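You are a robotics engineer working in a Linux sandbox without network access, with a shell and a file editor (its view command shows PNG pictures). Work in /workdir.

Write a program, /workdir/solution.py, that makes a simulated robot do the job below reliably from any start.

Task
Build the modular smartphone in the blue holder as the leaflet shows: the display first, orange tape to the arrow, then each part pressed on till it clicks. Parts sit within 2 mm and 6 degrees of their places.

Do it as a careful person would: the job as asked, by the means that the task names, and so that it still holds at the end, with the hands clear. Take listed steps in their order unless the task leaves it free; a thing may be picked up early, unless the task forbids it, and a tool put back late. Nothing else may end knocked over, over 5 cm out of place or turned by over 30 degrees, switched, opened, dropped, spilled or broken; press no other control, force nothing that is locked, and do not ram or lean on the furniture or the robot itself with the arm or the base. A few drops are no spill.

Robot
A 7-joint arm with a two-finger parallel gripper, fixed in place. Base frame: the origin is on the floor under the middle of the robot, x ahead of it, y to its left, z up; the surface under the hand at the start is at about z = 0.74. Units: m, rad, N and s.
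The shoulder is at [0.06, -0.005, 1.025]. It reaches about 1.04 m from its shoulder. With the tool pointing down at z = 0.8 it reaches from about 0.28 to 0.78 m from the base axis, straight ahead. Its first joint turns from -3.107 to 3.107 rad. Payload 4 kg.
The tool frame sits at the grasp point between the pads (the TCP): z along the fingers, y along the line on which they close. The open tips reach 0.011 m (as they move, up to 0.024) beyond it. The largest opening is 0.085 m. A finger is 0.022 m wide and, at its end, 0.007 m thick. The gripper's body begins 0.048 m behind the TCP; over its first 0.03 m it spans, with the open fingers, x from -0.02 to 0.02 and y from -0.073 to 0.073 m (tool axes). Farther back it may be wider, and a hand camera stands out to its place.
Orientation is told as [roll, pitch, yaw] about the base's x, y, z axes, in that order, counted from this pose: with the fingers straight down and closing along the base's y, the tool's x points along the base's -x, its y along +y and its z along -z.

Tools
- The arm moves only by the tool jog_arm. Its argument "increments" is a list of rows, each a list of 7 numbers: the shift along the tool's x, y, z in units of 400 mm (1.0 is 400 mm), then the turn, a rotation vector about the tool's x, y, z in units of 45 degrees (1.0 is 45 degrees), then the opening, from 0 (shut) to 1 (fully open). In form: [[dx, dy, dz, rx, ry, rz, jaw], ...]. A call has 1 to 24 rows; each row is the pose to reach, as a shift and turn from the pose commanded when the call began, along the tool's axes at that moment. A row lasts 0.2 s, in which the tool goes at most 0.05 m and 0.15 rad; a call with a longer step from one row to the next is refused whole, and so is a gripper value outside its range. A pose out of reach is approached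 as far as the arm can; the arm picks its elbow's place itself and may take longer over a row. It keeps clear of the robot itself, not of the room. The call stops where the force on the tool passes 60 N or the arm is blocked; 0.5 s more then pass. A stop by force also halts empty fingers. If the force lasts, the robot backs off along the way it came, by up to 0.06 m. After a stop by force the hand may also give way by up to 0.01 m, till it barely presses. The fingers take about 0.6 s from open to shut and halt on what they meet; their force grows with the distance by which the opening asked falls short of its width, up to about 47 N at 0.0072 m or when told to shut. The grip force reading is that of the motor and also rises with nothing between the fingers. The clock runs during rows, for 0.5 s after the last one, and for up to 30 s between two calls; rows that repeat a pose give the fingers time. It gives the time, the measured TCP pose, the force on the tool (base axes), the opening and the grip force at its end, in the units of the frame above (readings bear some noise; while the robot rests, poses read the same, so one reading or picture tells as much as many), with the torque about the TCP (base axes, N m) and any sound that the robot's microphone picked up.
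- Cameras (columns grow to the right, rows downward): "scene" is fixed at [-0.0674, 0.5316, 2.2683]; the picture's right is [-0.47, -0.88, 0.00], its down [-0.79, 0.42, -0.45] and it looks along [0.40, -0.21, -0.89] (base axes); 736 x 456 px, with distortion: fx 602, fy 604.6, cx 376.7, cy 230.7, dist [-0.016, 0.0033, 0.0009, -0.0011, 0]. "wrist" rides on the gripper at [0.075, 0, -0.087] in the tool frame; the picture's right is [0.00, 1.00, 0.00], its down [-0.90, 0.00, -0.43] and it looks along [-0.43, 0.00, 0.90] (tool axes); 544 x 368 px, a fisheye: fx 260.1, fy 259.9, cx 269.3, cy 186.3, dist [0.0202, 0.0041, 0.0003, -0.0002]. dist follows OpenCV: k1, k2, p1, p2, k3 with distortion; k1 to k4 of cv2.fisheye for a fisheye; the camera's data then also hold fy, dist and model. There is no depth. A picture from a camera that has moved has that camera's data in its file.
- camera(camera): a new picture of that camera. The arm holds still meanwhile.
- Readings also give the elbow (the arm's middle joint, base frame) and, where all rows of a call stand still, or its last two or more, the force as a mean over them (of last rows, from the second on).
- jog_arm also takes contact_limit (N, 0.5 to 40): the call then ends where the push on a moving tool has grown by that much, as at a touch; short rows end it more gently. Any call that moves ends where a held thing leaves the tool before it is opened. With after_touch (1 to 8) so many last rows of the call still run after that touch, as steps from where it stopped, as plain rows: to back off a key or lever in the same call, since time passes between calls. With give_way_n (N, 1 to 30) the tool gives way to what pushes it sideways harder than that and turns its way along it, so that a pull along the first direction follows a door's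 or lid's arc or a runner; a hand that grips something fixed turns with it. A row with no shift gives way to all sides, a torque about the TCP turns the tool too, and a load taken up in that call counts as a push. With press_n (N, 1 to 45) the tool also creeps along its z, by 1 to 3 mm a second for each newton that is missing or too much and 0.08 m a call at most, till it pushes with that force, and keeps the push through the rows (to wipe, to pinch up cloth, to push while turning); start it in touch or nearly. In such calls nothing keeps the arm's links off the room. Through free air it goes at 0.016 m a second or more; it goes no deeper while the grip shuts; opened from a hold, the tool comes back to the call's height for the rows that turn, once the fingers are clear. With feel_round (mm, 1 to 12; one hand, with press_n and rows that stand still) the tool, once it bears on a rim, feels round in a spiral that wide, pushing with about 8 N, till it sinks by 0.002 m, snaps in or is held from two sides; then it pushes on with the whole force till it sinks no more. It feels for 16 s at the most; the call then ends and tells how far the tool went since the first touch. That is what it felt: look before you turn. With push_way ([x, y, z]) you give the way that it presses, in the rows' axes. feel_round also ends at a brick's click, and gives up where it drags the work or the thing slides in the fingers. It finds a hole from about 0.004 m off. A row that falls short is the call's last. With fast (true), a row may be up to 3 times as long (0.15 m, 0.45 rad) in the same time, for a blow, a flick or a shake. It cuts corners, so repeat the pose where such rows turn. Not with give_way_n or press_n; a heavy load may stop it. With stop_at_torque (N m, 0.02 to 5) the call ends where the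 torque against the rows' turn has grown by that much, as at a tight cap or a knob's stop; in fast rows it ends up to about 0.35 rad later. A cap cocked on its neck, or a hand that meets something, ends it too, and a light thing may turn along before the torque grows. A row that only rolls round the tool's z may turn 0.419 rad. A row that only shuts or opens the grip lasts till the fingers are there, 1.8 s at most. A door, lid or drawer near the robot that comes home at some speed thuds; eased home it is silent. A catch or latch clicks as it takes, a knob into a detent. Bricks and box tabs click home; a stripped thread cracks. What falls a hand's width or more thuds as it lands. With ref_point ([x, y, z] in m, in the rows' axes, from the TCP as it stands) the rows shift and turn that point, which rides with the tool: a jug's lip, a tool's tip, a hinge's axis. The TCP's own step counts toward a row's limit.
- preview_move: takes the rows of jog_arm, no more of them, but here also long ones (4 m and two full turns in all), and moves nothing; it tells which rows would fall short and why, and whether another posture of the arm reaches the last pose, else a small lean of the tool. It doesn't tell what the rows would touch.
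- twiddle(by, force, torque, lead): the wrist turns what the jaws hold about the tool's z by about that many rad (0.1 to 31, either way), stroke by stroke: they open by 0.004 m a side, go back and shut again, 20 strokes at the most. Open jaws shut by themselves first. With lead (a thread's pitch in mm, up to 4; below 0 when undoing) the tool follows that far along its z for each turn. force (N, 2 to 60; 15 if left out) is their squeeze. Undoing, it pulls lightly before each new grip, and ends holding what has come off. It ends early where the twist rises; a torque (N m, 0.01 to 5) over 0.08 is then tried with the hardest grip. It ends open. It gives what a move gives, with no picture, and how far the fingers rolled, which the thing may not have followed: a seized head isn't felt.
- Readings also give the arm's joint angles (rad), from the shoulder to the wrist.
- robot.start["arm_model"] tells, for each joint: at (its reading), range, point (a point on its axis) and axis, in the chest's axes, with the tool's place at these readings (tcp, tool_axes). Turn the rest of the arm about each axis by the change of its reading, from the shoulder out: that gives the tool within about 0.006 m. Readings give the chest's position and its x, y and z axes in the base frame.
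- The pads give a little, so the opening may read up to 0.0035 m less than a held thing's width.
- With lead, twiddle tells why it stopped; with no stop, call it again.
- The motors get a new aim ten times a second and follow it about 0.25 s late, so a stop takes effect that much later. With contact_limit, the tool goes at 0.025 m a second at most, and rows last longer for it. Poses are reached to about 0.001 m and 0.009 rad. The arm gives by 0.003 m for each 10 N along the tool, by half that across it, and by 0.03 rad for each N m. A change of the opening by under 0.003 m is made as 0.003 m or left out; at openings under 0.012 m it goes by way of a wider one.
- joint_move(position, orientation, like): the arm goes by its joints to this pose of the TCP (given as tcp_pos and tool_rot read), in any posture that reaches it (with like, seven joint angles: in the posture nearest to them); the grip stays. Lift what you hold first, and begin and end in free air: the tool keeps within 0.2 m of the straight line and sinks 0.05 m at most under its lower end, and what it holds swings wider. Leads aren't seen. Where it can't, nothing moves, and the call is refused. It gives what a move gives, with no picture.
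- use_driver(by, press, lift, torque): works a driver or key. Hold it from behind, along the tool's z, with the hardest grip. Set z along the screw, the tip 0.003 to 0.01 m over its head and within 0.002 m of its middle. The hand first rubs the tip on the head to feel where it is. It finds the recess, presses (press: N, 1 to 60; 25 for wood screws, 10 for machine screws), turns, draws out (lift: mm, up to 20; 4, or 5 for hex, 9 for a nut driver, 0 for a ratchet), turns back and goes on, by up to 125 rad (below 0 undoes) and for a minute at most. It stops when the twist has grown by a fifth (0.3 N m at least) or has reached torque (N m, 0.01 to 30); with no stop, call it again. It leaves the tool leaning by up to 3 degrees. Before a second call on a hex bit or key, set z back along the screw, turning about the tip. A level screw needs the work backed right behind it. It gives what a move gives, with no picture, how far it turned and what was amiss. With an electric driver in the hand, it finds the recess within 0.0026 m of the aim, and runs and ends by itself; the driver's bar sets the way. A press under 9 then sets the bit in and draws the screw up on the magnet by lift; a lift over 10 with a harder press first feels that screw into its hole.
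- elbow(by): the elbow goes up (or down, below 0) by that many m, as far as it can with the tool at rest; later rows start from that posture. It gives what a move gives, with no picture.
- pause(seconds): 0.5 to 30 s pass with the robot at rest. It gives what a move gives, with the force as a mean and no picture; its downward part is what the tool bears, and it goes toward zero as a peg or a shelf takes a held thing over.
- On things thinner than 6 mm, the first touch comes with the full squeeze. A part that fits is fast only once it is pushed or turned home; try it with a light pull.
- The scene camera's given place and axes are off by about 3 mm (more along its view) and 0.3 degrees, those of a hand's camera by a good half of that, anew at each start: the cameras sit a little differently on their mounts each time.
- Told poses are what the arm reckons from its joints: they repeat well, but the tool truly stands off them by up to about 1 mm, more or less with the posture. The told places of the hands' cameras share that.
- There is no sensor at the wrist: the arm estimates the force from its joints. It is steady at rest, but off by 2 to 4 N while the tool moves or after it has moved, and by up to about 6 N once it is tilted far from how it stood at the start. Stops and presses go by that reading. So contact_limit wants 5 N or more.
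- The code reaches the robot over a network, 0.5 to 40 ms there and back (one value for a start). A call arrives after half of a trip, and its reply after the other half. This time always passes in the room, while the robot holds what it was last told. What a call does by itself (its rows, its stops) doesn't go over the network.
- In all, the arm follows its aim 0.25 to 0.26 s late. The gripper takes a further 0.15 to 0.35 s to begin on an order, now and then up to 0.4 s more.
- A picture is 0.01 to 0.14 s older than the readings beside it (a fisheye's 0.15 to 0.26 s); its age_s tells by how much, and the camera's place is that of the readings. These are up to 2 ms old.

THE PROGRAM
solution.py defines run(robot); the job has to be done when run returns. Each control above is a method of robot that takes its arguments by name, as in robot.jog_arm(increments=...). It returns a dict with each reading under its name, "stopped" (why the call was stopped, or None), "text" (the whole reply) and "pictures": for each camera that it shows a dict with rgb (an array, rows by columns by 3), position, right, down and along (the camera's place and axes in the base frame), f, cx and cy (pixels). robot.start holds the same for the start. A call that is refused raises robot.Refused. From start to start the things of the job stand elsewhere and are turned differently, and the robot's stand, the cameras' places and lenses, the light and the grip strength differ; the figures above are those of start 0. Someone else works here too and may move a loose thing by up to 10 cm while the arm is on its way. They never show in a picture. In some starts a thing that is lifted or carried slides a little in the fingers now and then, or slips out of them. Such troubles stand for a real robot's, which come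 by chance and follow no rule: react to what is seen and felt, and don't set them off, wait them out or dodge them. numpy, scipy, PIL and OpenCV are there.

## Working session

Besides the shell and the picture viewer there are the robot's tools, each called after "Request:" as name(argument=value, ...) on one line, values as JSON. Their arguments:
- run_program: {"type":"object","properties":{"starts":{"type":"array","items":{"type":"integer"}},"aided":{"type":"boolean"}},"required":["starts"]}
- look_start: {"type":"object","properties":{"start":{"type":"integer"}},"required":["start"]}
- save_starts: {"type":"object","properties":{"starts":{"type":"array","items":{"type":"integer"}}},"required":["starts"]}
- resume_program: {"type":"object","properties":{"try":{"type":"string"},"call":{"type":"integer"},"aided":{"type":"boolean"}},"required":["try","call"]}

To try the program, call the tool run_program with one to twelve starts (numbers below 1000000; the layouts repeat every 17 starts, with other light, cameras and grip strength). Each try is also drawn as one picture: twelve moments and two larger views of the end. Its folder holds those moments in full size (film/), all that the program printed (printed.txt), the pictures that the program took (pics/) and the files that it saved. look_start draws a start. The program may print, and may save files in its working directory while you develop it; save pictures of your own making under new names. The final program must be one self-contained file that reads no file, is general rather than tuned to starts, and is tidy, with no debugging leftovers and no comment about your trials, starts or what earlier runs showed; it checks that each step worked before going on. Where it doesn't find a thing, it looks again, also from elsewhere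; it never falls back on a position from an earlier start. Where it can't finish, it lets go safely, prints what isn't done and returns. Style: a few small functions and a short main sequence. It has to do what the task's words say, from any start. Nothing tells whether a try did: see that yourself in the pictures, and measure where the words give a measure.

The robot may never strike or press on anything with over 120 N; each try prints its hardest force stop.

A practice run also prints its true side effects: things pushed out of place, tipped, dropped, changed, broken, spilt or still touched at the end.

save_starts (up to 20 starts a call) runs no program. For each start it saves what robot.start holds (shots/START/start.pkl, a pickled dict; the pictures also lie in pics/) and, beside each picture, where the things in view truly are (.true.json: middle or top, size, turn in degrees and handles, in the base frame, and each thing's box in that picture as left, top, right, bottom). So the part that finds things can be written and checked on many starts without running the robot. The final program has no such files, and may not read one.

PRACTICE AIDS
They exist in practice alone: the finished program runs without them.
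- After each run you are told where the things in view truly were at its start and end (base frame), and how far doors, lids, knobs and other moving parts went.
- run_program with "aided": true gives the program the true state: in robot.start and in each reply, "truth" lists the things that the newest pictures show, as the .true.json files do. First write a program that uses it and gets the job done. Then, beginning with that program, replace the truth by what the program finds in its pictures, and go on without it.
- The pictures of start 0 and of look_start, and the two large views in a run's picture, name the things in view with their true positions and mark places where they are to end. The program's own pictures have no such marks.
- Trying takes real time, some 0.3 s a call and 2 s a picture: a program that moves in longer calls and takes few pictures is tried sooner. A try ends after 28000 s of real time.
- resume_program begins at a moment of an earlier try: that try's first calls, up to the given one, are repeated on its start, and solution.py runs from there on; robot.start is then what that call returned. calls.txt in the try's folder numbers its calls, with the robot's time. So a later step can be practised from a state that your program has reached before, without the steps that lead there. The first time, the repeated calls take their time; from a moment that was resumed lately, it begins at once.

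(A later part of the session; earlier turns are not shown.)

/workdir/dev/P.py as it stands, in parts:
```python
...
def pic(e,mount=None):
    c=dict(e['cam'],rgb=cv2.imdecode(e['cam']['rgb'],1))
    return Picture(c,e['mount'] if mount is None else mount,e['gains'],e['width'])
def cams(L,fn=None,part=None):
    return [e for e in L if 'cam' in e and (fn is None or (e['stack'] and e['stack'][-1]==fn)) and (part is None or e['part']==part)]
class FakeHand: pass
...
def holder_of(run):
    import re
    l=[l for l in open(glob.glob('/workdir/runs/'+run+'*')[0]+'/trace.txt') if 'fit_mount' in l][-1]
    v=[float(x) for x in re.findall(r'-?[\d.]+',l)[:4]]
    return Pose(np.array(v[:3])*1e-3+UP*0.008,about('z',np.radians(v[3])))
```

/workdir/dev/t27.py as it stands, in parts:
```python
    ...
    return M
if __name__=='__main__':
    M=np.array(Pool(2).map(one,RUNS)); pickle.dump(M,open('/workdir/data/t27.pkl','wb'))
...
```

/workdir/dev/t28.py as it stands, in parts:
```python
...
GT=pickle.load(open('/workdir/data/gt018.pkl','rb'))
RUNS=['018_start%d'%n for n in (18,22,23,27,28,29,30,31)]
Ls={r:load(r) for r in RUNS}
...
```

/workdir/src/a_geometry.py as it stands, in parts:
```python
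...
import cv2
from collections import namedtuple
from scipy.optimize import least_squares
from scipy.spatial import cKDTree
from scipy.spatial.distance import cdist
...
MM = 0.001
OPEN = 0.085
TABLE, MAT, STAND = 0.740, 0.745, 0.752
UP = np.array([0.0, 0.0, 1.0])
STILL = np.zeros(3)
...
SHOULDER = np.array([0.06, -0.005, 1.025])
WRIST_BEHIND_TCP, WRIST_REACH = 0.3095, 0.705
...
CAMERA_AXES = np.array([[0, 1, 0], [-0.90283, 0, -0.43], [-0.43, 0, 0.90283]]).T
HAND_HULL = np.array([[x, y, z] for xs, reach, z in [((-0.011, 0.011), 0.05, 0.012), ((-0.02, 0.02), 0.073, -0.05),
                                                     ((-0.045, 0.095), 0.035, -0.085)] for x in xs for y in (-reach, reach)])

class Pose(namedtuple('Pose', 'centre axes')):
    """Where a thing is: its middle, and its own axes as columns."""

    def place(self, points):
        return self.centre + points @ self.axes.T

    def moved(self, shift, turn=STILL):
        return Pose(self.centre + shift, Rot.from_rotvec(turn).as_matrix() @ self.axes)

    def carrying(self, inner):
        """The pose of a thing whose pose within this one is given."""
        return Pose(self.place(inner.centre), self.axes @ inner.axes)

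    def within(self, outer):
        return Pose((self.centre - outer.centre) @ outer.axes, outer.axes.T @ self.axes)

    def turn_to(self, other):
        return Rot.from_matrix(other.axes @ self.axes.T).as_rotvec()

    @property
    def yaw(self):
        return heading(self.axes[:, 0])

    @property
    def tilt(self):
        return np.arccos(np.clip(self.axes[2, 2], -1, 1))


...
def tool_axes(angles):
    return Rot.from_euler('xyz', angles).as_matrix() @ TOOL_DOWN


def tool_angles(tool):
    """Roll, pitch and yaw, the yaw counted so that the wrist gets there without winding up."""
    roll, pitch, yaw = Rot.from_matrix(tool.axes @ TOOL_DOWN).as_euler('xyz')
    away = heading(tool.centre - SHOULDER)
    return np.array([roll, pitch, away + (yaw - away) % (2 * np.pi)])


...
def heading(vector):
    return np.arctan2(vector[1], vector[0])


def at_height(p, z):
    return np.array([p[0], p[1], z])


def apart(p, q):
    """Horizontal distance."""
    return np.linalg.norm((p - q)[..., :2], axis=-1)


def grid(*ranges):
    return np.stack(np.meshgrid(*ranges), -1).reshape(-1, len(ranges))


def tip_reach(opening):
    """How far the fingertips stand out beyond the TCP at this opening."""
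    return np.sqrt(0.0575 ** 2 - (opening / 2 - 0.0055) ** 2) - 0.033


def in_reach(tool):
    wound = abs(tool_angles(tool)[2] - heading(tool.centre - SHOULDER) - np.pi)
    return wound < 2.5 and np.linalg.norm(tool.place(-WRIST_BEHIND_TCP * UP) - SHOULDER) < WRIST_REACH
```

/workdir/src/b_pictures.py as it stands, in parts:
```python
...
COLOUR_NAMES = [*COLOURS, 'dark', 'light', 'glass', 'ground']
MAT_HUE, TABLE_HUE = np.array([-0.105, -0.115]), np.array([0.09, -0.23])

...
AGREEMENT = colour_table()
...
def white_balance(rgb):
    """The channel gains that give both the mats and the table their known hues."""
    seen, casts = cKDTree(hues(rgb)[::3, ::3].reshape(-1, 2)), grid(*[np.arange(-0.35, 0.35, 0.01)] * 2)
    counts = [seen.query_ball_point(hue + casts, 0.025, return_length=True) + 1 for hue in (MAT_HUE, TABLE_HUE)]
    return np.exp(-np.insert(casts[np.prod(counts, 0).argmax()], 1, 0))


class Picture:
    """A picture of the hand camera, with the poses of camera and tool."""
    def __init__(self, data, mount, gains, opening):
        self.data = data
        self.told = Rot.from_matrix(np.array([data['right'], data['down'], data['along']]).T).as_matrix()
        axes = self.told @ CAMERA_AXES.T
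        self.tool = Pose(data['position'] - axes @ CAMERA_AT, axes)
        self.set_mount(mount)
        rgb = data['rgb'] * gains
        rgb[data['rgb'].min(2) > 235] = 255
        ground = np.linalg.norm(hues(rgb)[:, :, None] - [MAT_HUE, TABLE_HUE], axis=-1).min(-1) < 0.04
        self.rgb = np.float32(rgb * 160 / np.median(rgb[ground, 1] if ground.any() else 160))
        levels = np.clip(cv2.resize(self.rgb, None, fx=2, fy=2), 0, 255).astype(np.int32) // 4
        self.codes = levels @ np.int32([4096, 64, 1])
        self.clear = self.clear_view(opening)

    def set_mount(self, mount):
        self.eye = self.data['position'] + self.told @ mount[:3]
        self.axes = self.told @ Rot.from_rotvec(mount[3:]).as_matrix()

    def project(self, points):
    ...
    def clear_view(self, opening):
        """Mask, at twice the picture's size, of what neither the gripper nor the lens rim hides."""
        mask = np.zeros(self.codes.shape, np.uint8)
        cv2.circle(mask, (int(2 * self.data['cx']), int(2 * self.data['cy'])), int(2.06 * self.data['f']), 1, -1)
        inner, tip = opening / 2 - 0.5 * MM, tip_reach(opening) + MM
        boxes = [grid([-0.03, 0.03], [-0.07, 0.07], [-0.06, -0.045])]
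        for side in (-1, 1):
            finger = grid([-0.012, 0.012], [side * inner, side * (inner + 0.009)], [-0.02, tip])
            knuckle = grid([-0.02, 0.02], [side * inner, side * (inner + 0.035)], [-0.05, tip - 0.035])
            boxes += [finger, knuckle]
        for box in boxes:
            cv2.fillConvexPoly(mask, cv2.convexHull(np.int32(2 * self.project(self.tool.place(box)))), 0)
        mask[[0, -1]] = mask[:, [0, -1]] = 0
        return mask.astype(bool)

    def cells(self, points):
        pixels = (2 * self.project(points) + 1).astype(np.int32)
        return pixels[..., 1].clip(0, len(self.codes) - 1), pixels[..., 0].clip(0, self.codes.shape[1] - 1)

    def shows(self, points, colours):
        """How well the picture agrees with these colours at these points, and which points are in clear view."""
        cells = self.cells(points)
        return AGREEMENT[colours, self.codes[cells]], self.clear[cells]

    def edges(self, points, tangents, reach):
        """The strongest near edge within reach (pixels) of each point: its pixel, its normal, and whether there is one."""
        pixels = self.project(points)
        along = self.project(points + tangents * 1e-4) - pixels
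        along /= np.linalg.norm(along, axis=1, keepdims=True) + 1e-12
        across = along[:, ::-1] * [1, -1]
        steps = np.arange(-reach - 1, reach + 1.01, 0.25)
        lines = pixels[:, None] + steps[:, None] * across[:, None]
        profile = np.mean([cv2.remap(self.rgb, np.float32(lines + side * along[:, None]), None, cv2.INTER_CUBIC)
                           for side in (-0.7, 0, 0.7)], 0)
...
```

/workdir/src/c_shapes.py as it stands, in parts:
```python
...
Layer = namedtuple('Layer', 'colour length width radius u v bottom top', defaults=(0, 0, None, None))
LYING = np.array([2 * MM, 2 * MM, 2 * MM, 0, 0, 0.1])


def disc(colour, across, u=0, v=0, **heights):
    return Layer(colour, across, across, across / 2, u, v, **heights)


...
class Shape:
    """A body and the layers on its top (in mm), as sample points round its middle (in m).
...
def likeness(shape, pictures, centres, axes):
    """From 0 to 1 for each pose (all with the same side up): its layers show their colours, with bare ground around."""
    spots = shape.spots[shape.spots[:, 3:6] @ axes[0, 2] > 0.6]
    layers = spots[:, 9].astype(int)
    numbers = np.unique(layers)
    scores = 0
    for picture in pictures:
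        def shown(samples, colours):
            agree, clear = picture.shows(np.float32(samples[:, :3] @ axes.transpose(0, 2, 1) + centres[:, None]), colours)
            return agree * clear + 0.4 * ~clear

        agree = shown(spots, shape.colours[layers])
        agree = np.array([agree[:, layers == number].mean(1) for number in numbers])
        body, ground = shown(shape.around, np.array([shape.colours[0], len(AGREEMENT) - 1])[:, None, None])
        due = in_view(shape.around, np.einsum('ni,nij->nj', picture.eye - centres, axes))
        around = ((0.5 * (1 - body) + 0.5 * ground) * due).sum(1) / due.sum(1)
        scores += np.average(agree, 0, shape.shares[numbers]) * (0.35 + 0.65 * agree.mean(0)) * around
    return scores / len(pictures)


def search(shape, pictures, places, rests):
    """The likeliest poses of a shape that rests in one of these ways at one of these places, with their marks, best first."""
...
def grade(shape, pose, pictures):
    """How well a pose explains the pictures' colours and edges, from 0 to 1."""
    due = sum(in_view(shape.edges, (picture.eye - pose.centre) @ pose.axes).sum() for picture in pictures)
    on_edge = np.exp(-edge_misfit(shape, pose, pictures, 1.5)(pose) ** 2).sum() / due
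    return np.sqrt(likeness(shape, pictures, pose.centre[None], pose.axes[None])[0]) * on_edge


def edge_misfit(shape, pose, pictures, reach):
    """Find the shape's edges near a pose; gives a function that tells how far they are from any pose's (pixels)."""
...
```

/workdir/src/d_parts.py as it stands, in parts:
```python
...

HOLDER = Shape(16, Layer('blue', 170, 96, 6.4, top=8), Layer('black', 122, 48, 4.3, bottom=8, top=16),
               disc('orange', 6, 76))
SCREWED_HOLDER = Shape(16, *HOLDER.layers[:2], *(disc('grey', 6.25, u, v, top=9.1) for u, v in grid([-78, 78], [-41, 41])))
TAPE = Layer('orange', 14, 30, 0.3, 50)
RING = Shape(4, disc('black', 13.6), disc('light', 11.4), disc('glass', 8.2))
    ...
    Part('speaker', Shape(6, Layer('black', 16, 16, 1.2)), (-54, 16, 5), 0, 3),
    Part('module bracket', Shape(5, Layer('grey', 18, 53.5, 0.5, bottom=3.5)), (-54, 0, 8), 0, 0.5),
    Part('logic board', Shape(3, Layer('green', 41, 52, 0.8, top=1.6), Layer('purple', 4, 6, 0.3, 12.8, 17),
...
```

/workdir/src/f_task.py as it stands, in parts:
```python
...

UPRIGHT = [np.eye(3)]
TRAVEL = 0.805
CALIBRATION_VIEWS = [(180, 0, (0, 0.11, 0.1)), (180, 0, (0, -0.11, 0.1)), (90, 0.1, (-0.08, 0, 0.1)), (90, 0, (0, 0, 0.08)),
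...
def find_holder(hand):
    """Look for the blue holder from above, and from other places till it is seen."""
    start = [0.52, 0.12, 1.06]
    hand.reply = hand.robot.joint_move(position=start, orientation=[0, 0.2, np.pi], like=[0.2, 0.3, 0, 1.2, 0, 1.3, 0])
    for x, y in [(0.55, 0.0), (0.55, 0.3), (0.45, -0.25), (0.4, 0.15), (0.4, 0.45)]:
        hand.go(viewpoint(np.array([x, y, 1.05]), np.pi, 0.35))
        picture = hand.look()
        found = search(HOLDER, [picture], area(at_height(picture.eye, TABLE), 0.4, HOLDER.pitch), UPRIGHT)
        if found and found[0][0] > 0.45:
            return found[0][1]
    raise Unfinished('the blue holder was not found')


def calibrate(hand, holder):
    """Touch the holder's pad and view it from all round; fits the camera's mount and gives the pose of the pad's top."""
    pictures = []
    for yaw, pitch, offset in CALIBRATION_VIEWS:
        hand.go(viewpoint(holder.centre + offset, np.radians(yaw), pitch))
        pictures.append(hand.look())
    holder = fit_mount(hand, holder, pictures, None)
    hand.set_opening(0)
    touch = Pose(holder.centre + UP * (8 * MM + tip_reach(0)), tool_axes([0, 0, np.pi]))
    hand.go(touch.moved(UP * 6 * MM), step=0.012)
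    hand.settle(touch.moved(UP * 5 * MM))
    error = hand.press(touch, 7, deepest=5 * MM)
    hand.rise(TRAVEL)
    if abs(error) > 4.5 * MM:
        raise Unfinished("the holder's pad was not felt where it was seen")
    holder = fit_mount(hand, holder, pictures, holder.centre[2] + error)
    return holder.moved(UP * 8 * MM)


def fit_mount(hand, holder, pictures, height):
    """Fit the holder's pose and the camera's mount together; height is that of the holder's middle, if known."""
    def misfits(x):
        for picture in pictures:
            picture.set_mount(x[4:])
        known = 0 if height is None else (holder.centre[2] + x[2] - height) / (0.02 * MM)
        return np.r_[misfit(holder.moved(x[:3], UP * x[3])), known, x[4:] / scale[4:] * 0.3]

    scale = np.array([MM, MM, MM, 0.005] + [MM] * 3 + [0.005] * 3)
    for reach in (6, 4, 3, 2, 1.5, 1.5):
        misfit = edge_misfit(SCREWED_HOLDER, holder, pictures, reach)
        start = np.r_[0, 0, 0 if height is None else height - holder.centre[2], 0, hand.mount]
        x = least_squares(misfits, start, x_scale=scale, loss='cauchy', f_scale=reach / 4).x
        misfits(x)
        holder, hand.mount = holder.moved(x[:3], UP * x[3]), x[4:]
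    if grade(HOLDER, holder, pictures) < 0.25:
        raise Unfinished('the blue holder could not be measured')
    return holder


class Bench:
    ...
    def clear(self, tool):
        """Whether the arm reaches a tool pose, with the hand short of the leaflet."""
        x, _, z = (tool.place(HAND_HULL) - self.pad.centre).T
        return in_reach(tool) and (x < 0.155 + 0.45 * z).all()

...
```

```bash
cd /workdir && cp -r src data/src_v1 && python3 - <<'EOF'
s=open('src/a_geometry.py').read()
a=s.index("HAND_HULL = "); b=s.index("class Pose")
s=s[:a].rstrip()+"\n\n\n"+s[b:]
a=s.index("def in_reach")
s=s[:a]+'''def hand_hull(opening):
    """The corners of the fingertips, the knuckles and the wrist with its camera, in the tool's axes."""
    tips, knuckles = opening / 2 + 0.007, opening / 3 + 0.045
    return np.vstack([grid([-0.011, 0.011], [-tips, tips], [tip_reach(opening)]),
                      grid([-0.02, 0.02], [-knuckles, knuckles], [-0.05]),
                      grid([-0.045, 0.095], [-0.035, 0.035], [-0.085])])


def box(size):
    return grid(*[[-0.5, 0.5]] * 3) * size


def in_reach(tool):
    wound = abs(tool_angles(tool)[2] - heading(tool.centre - SHOULDER) - np.pi)
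    return wound < 2.5 and 0.3 < np.linalg.norm(tool.place(-WRIST_BEHIND_TCP * UP) - SHOULDER) < WRIST_REACH


'''
s=s.replace("from collections import namedtuple\n","from collections import namedtuple\nfrom itertools import islice, product\n")
open('src/a_geometry.py','w').write(s)

s=open('src/b_pictures.py').read()
s=s.replace('''        self.clear = self.clear_view(opening)
''','''        self.clear = self.clear_view(opening)
        self.holder = np.zeros_like(self.clear)
''')
s=s.replace('''        for box in boxes:
            cv2.fillConvexPoly(mask, cv2.convexHull(np.int32(2 * self.project(self.tool.place(box)))), 0)
        mask[[0, -1]] = mask[:, [0, -1]] = 0
        return mask.astype(bool)
''','''        mask[[0, -1]] = mask[:, [0, -1]] = 0
        return mask.astype(bool) & ~np.any([self.cover(self.tool.place(corners)) for corners in boxes], 0)

    def cover(self, corners):
        """Mask of what a convex thing with these corners covers."""
        hull = cv2.convexHull(np.int32(2 * self.project(corners)))
        return cv2.fillConvexPoly(np.zeros(self.codes.shape, np.uint8), hull, 1).astype(bool)
''')
s=s.replace('''        """How well the picture agrees with these colours at these points, and which points are in clear view."""
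        cells = self.cells(points)
        return AGREEMENT[colours, self.codes[cells]], self.clear[cells]
''','''        """How well the picture agrees with these colours at these points, and which points are in clear view.
        The holder and all on it count as ground."""
        cells = self.cells(points)
        return np.maximum(AGREEMENT[colours, self.codes[cells]], (colours == GROUND) & self.holder[cells]), self.clear[cells]

    def clutter(self, points):
        """How uneven the picture is at these points: 0 on bare ground, 1 on edges."""
        slopes = [np.linalg.norm(self.edge_probe(points, step) - self.edge_probe(points, -step), axis=-1) for step in np.eye(2) * 2]
        return np.where(self.clear[self.cells(points)], np.clip(np.hypot(*slopes) / 30 - 0.3, 0, 1), 0.2).mean()

    def edge_probe(self, points, step):
        return cv2.remap(self.rgb, np.float32(self.project(points) + step)[None], None, cv2.INTER_LINEAR)[0]
''')
s=s.replace("MAT_HUE, TABLE_HUE =","GROUND = COLOUR_NAMES.index('ground')\nMAT_HUE, TABLE_HUE =")
open('src/b_pictures.py','w').write(s)

s=open('src/c_shapes.py').read()
s=s.replace("len(AGREEMENT) - 1]","GROUND]")
s=s.replace("return np.sqrt(likeness(shape, pictures, pose.centre[None], pose.axes[None])[0]) * on_edge","return likeness(shape, pictures, pose.centre[None], pose.axes[None])[0] ** 0.7 * on_edge")
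s=s.replace("LYING = np.array([2 * MM, 2 * MM, 2 * MM, 0, 0, 0.1])","LYING = np.array([2 * MM, 2 * MM, 2 * MM, 0, 0, 0.1])\nLEANING = np.array([2 * MM, 2 * MM, 2 * MM, 0.15, 0.15, 0.1])")
open('src/c_shapes.py','w').write(s)
s=open('src/d_parts.py').read()
s=s.replace("0.5, bottom=3.5)), (-54, 0, 8)","0.5, bottom=3.5, top=4.8)), (-54, 0, 8)")
open('src/d_parts.py','w').write(s)
EOF
cat > src/e_hand.py <<'EOF'
# ---------------------------------------------------------------- the hand

class Unfinished(Exception):
    """The job cannot be carried on."""


class Hand:
    """Moves the tool by base-frame poses, takes pictures, and keeps the latest readings."""

    def __init__(self, robot):
        self.robot, self.reply = robot, robot.start
        self.opening, self.clicks = OPEN, 0
        self.mount, self.gains, self.offsets = np.zeros(6), None, []

    @property
    def pose(self):
        offset = np.mean(self.offsets, 0) if self.offsets else 0
        return Pose(np.array(self.reply['tcp_pos']) + offset, tool_axes(self.reply['tool_rot']))

    @property
    def push(self):
        return self.reply['wrist_force'][2]

    def holds(self, width):
        return self.reply['grasp_force'] > 4 and -4 * MM < self.reply['gripper_width'] - width < 1.5 * MM

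    def note(self, reply):
        """Keep a reply and count its clicks; False if its move was stopped."""
        self.reply = reply
        self.clicks += 'snap' in str(reply.get('heard'))
        return not reply['stopped']

    def look(self):
        self.note(self.robot.pause(seconds=0.5))
        data = self.robot.camera(camera='wrist')['pictures']['wrist']
        if self.gains is None:
            self.gains = white_balance(data['rgb'])
        picture = Picture(data, self.mount, self.gains, self.reply['gripper_width'])
        self.offsets.append(picture.tool.centre - self.reply['tcp_pos'])
        return picture

    def jog(self, steps, **options):
        """Run (shift, turn) steps, given in base axes from the present pose; False if they were stopped."""
        axes = self.pose.axes
        rows = [[*(shift @ axes / 0.4), *(turn @ axes / (np.pi / 4)), self.opening / OPEN] for shift, turn in steps]
        return self.note(self.robot.jog_arm(increments=np.array(rows).tolist(), **options))

    def set_opening(self, opening):
        self.opening = float(np.clip(opening, 0, OPEN))
        self.jog([(STILL, STILL)] * 3)

    def go(self, goal, step=0.04, **options):
        """Move in a straight line, by so much a row; False if the move was stopped."""
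        for _ in range(8):
            now = self.pose
            shift, start, swing = goal.centre - now.centre, tool_angles(now), tool_angles(goal) - tool_angles(now)
            count = int(max(np.linalg.norm(shift) / step, np.abs(swing).sum() / 0.14)) + 1
            shares = np.minimum(np.arange(1, min(count + 1, 24) + 1) / count, 1)
            steps = [(shift * s, now.turn_to(Pose(None, tool_axes(start + swing * s)))) for s in shares]
            if not self.jog(steps, **options):
                return False
            if count <= 24 and np.linalg.norm(goal.centre - self.pose.centre) < 4 * MM and np.abs(self.pose.turn_to(goal)).max() < 0.03:
                return True
        return False

    def settle(self, goal):
        """Take up the joints' slack till the tool stands at the goal, or bears on something."""
        rest = self.push
        for _ in range(7):
            shift, turn = goal.centre - self.pose.centre, self.pose.turn_to(goal)
            if np.abs(shift).max() < 0.4 * MM and np.abs(turn).max() < 0.007 or self.push > rest + 7:
                break
            self.jog([(0.8 * shift, 0.6 * turn * (np.abs(turn) > 0.004))])

    def rise(self, height):
        """Go straight up till the TCP is at least this high."""
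        now = self.pose
        return now.centre[2] > height - 2 * MM or self.go(Pose(at_height(now.centre, height), now.axes), step=0.012)

    def press(self, goal, force, deepest=1.5 * MM):
        """Go down on a goal's line and push straight, against the arm's give, till a click, this force or this depth
        under the goal. Gives the height over the goal at which it ended, and eases off."""
        arms = [goal.centre - SHOULDER, goal.centre - self.reply['elbow']]
        bends = [np.cross(arm, UP) / 1300 for arm in arms]
        give = sum(np.cross(bend, arm) for bend, arm in zip(bends, arms)) + 0.0003 * UP
        rest, clicks, aim, load = self.push, self.clicks, self.pose.centre[2], 0
        stride = give[2] * min(4, force / 2)
        for _ in range(60):
            height, push = self.pose.centre[2], self.push - rest
            if push > force or height < goal.centre[2] - deepest or self.clicks > clicks:
                break
            aim -= stride
            more = (max(0, (height - aim - stride / 2) / give[2]) if push > 2.5 else 0) - load
            shift = -give * more if load + more else 0.5 * (goal.centre - self.pose.centre)
            load += more
            if not self.jog([(at_height(shift, -stride), -sum(bends) * more)] * 2):
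                break
        height = self.pose.centre[2]
        if not self.reply['stopped']:
            self.jog([(at_height(give * load, max(height - aim, 0)), sum(bends) * load)] * 2)
        return height - goal.centre[2]


EOF
cat > src/f_holder.py <<'EOF'
# ---------------------------------------------------------------- finding the holder

TRAVEL = 0.812
CALIBRATION_VIEWS = [(180, 0, (0, 0.11, 0.1)), (180, 0, (0, -0.11, 0.1)), (90, 0.1, (-0.08, 0, 0.1)), (90, 0, (0, 0, 0.08)),
                     (180, 0.5, (0, 0, 0.07)), (270, 0.45, (0, 0, 0.07)), (270, 0, (-0.1, 0, 0.1)), (270, 0, (0, 0, 0.08)),
                     (180, 0, (0, 0, 0.07))]


def viewpoint(p, yaw, pitch):
    """A tool pose at p, pitched otherwise and drawn in as far as the reach demands."""
    for extra, pull in grid([*np.arange(0, 0.55, 0.05), -0.1, -0.2, -0.3], np.arange(0, 0.3, 0.01)):
        tool = Pose(p - pull * at_height(p - SHOULDER, 0), tool_axes([0, pitch + extra, yaw]))
        if in_reach(tool):
            return tool
    return Pose(p, tool_axes([0, 0, yaw]))


def area(centre, reach, pitch):
    span = np.arange(-reach, reach + 1e-9, pitch)
    places = grid(span, span, [0]) + centre
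    return places[apart(places, centre) < reach]


def find_holder(hand):
    """Look for the blue holder from above, and from other places till it is seen."""
    hand.note(hand.robot.joint_move(position=[0.52, 0.12, 1.06], orientation=[0, 0.2, np.pi], like=[0.2, 0.3, 0, 1.2, 0, 1.3, 0]))
    for x, y in [(0.55, 0.0), (0.55, 0.3), (0.45, -0.25), (0.4, 0.15), (0.4, 0.45)]:
        hand.go(viewpoint(np.array([x, y, 1.05]), np.pi, 0.35))
        picture = hand.look()
        found = search(HOLDER, [picture], area(at_height(picture.eye, TABLE), 0.4, HOLDER.pitch), UPRIGHT)
        if found and found[0][0] > 0.4:
            return found[0][1]
    raise Unfinished('the blue holder was not found')


def calibrate(hand, holder):
    """View the holder from all round and touch its pad; fits the camera's mount and gives the pose of the pad's top."""
    pictures = []
    for yaw, pitch, offset in CALIBRATION_VIEWS:
        hand.go(viewpoint(holder.centre + offset, np.radians(yaw), pitch))
        pictures.append(hand.look())
    holder = fit_mount(hand, holder, pictures, None)
    hand.set_opening(0)
    touch = Pose(holder.centre + UP * (8 * MM + tip_reach(0)), tool_axes([0, 0, np.pi]))
    hand.go(touch.moved(UP * 6 * MM), step=0.012)
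    hand.settle(touch.moved(UP * 5 * MM))
    error = hand.press(touch, 7, deepest=5 * MM)
    hand.rise(TRAVEL)
    if abs(error) > 4.5 * MM:
        raise Unfinished("the holder's pad was not felt where it was seen")
    holder = fit_mount(hand, holder, pictures, holder.centre[2] + error)
    return towards_arrow(holder, pictures).moved(UP * 8 * MM)


def fit_mount(hand, holder, pictures, height):
    """Fit the holder's pose and the camera's mount together; height is that of the holder's middle, if known."""
    def misfits(x):
        for picture in pictures:
            picture.set_mount(x[4:])
        known = 0 if height is None else (holder.centre[2] + x[2] - height) / (0.02 * MM)
        return np.r_[misfit(holder.moved(x[:3], UP * x[3])), known, x[4:] / scale[4:] * 0.3]

    scale = np.array([MM, MM, MM, 0.005] + [MM] * 3 + [0.005] * 3)
    for reach in (9, 6, 4, 3, 2, 1.5, 1.5):
        misfit = edge_misfit(HOLDER, holder, pictures, reach)
        start = np.r_[0, 0, 0 if height is None else height - holder.centre[2], 0, hand.mount]
        x = least_squares(misfits, start, x_scale=scale, loss='cauchy', f_scale=reach / 4).x
        misfits(x)
        holder, hand.mount = holder.moved(x[:3], UP * x[3]), x[4:]
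    if grade(HOLDER, holder, pictures) < 0.25:
        raise Unfinished('the blue holder could not be measured')
    return holder


def towards_arrow(holder, pictures):
    """The holder's pose, with its long axis pointing to the end that bears the orange arrow."""
    ends = [holder, holder.moved(STILL, UP * np.pi)]
    orange = [np.mean([np.prod(picture.shows(end.place(ARROW), COLOUR_NAMES.index('orange')), 0) for picture in pictures])
              for end in ends]
    if abs(orange[0] - orange[1]) < 0.15:
        raise Unfinished("the holder's arrow was not seen")
    return ends[np.argmax(orange)]


EOF
rm src/f_task.py
python3 - <<'EOF'
s=open('/workdir/src/d_parts.py').read()
a=s.index("HOLDER = "); b=s.index("TAPE = ")
s=s[:a]+'''HOLDER = Shape(16, Layer('blue', 170, 96, 6.4, top=8), Layer('black', 122, 48, 4.3, bottom=8, top=16),
               *(disc('grey', 6.25, u, v, top=9.1) for u, v in grid([-78, 78], [-41, 41])))
ARROW = grid([74.5, 76, 77.5], [-1.5, 0, 1.5], [0]) * MM
'''+s[b:]
open('/workdir/src/d_parts.py','w').write(s)
s=open('/workdir/src/c_shapes.py').read()
s=s.replace("LYING = np","UPRIGHT = [np.eye(3)]\nLYING = np",1)
open('/workdir/src/c_shapes.py','w').write(s)
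EOF
cat > dev/t29.py <<'EOF'
from P import *
from multiprocessing import Pool
def one(n):
    L=load('018_start%d'%n); T={t['name']:t for e in L for t in e.get('truth') or []}
    p=pic(cams(L)[0],np.zeros(6)); t0=time.time()
    F=search(HOLDER,[p],area(at_height(p.eye,TABLE),0.4,HOLDER.pitch),UPRIGHT); dt=time.time()-t0
    h=FakeHand(); h.mount=np.zeros(6); P=[pic(e,h.mount) for e in cams(L,'calibrate')]
    H=fit_mount(h,F[0][1],P,None); H0=holder_of('018_start%d'%n)
    H=fit_mount(h,H,P,H0.centre[2]-0.008)
    o=[np.mean([np.prod(q.shows(e.place(ARROW), COLOUR_NAMES.index('orange')), 0) for q in P]) for e in (H,H.moved(STILL,UP*np.pi))]
    H=towards_arrow(H,P)
    return '%d %s dt %.1f %s y%.2f grade %.2f mount %s %s (old %s %s) arrow %s'%(n,np.array([f[0] for f in F[:4]]),dt,H.centre*1e3,np.degrees(H.yaw),grade(HOLDER,H,P),h.mount[:3]*1e3,np.degrees(h.mount[3:]),H0.centre[:2]*1e3,cams(L)[-1]['mount'][:3]*1e3,np.array(o))
if __name__=='__main__': print('\n'.join(Pool(2).map(one,(18,22,23,27,28,29,30,31))))
EOF
export OMP_NUM_THREADS=1; cd dev && time python3 t29.py
```

```text
18 [0.57 0.54 0.2  0.19] dt 2.2 [584.64 145.53 747.5 ] y-90.00 grade 0.49 mount [ 0.61  1.32 -1.49] [-0.29 -0.28  0.15] (old [584.6 145.6] [ 0.43  1.21 -1.61]) arrow [0.58 0.  ]
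22 [0.64 0.61 0.26 0.24] dt 2.3 [635.82  45.2  747.6 ] y-90.01 grade 0.53 mount [ 1.2  -0.62  0.4 ] [-0.24 -0.04 -0.16] (old [635.9  45.2] [ 1.14 -0.53  0.44]) arrow [0.   0.54]
23 [0.57 0.51 0.3  0.29] dt 2.7 [684.36 244.48 747.3 ] y-90.03 grade 0.54 mount [ 1.29  0.42 -0.58] [-0.1  -0.05 -0.04] (old [684.4 244.5] [ 1.21  0.62 -0.51]) arrow [0.   0.55]
27 [0.61 0.6  0.28 0.24] dt 1.6 [685.2  144.18 748.21] y-90.07 grade 0.52 mount [ 0.79 -0.09  1.32] [-0.11  0.02 -0.02] (old [685.2 144.2] [0.73 0.07 1.83]) arrow [0.54 0.  ]
28 [0.52 0.48 0.27 0.23] dt 3.5 [535.28 194.37 747.5 ] y-90.00 grade 0.55 mount [-0.64  0.74  0.13] [-0.28 -0.32  0.33] (old [535.3 194.4] [-0.63  0.78  0.11]) arrow [0.65 0.  ]
29 [0.58 0.57 0.28 0.27] dt 2.0 [686.14 195.32 747.9 ] y-90.04 grade 0.55 mount [ 1.35 -0.85 -4.32] [-0.28 -0.15  0.06] (old [686.2 195.3] [ 1.38 -0.62 -4.27]) arrow [0.   0.54]
30 [0.65 0.28 0.25 0.24] dt 3.5 [584.45  94.76 747.4 ] y-89.96 grade 0.53 mount [-0.45 -0.53 -1.15] [-0.11  0.05  0.2 ] (old [584.5  94.8] [-0.42 -0.43 -1.06]) arrow [0.55 0.  ]
31 [0.52 0.3  0.25 0.22] dt 2.0 [635.58 195.5  747.5 ] y-90.07 grade 0.53 mount [ 0.82  0.71 -2.54] [-0.09 -0.11  0.31] (old [635.6 195.5] [ 0.73  0.46 -2.55]) arrow [0.   0.54]
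real	0m15.524s
user	0m27.282s
sys	0m0.595s
```

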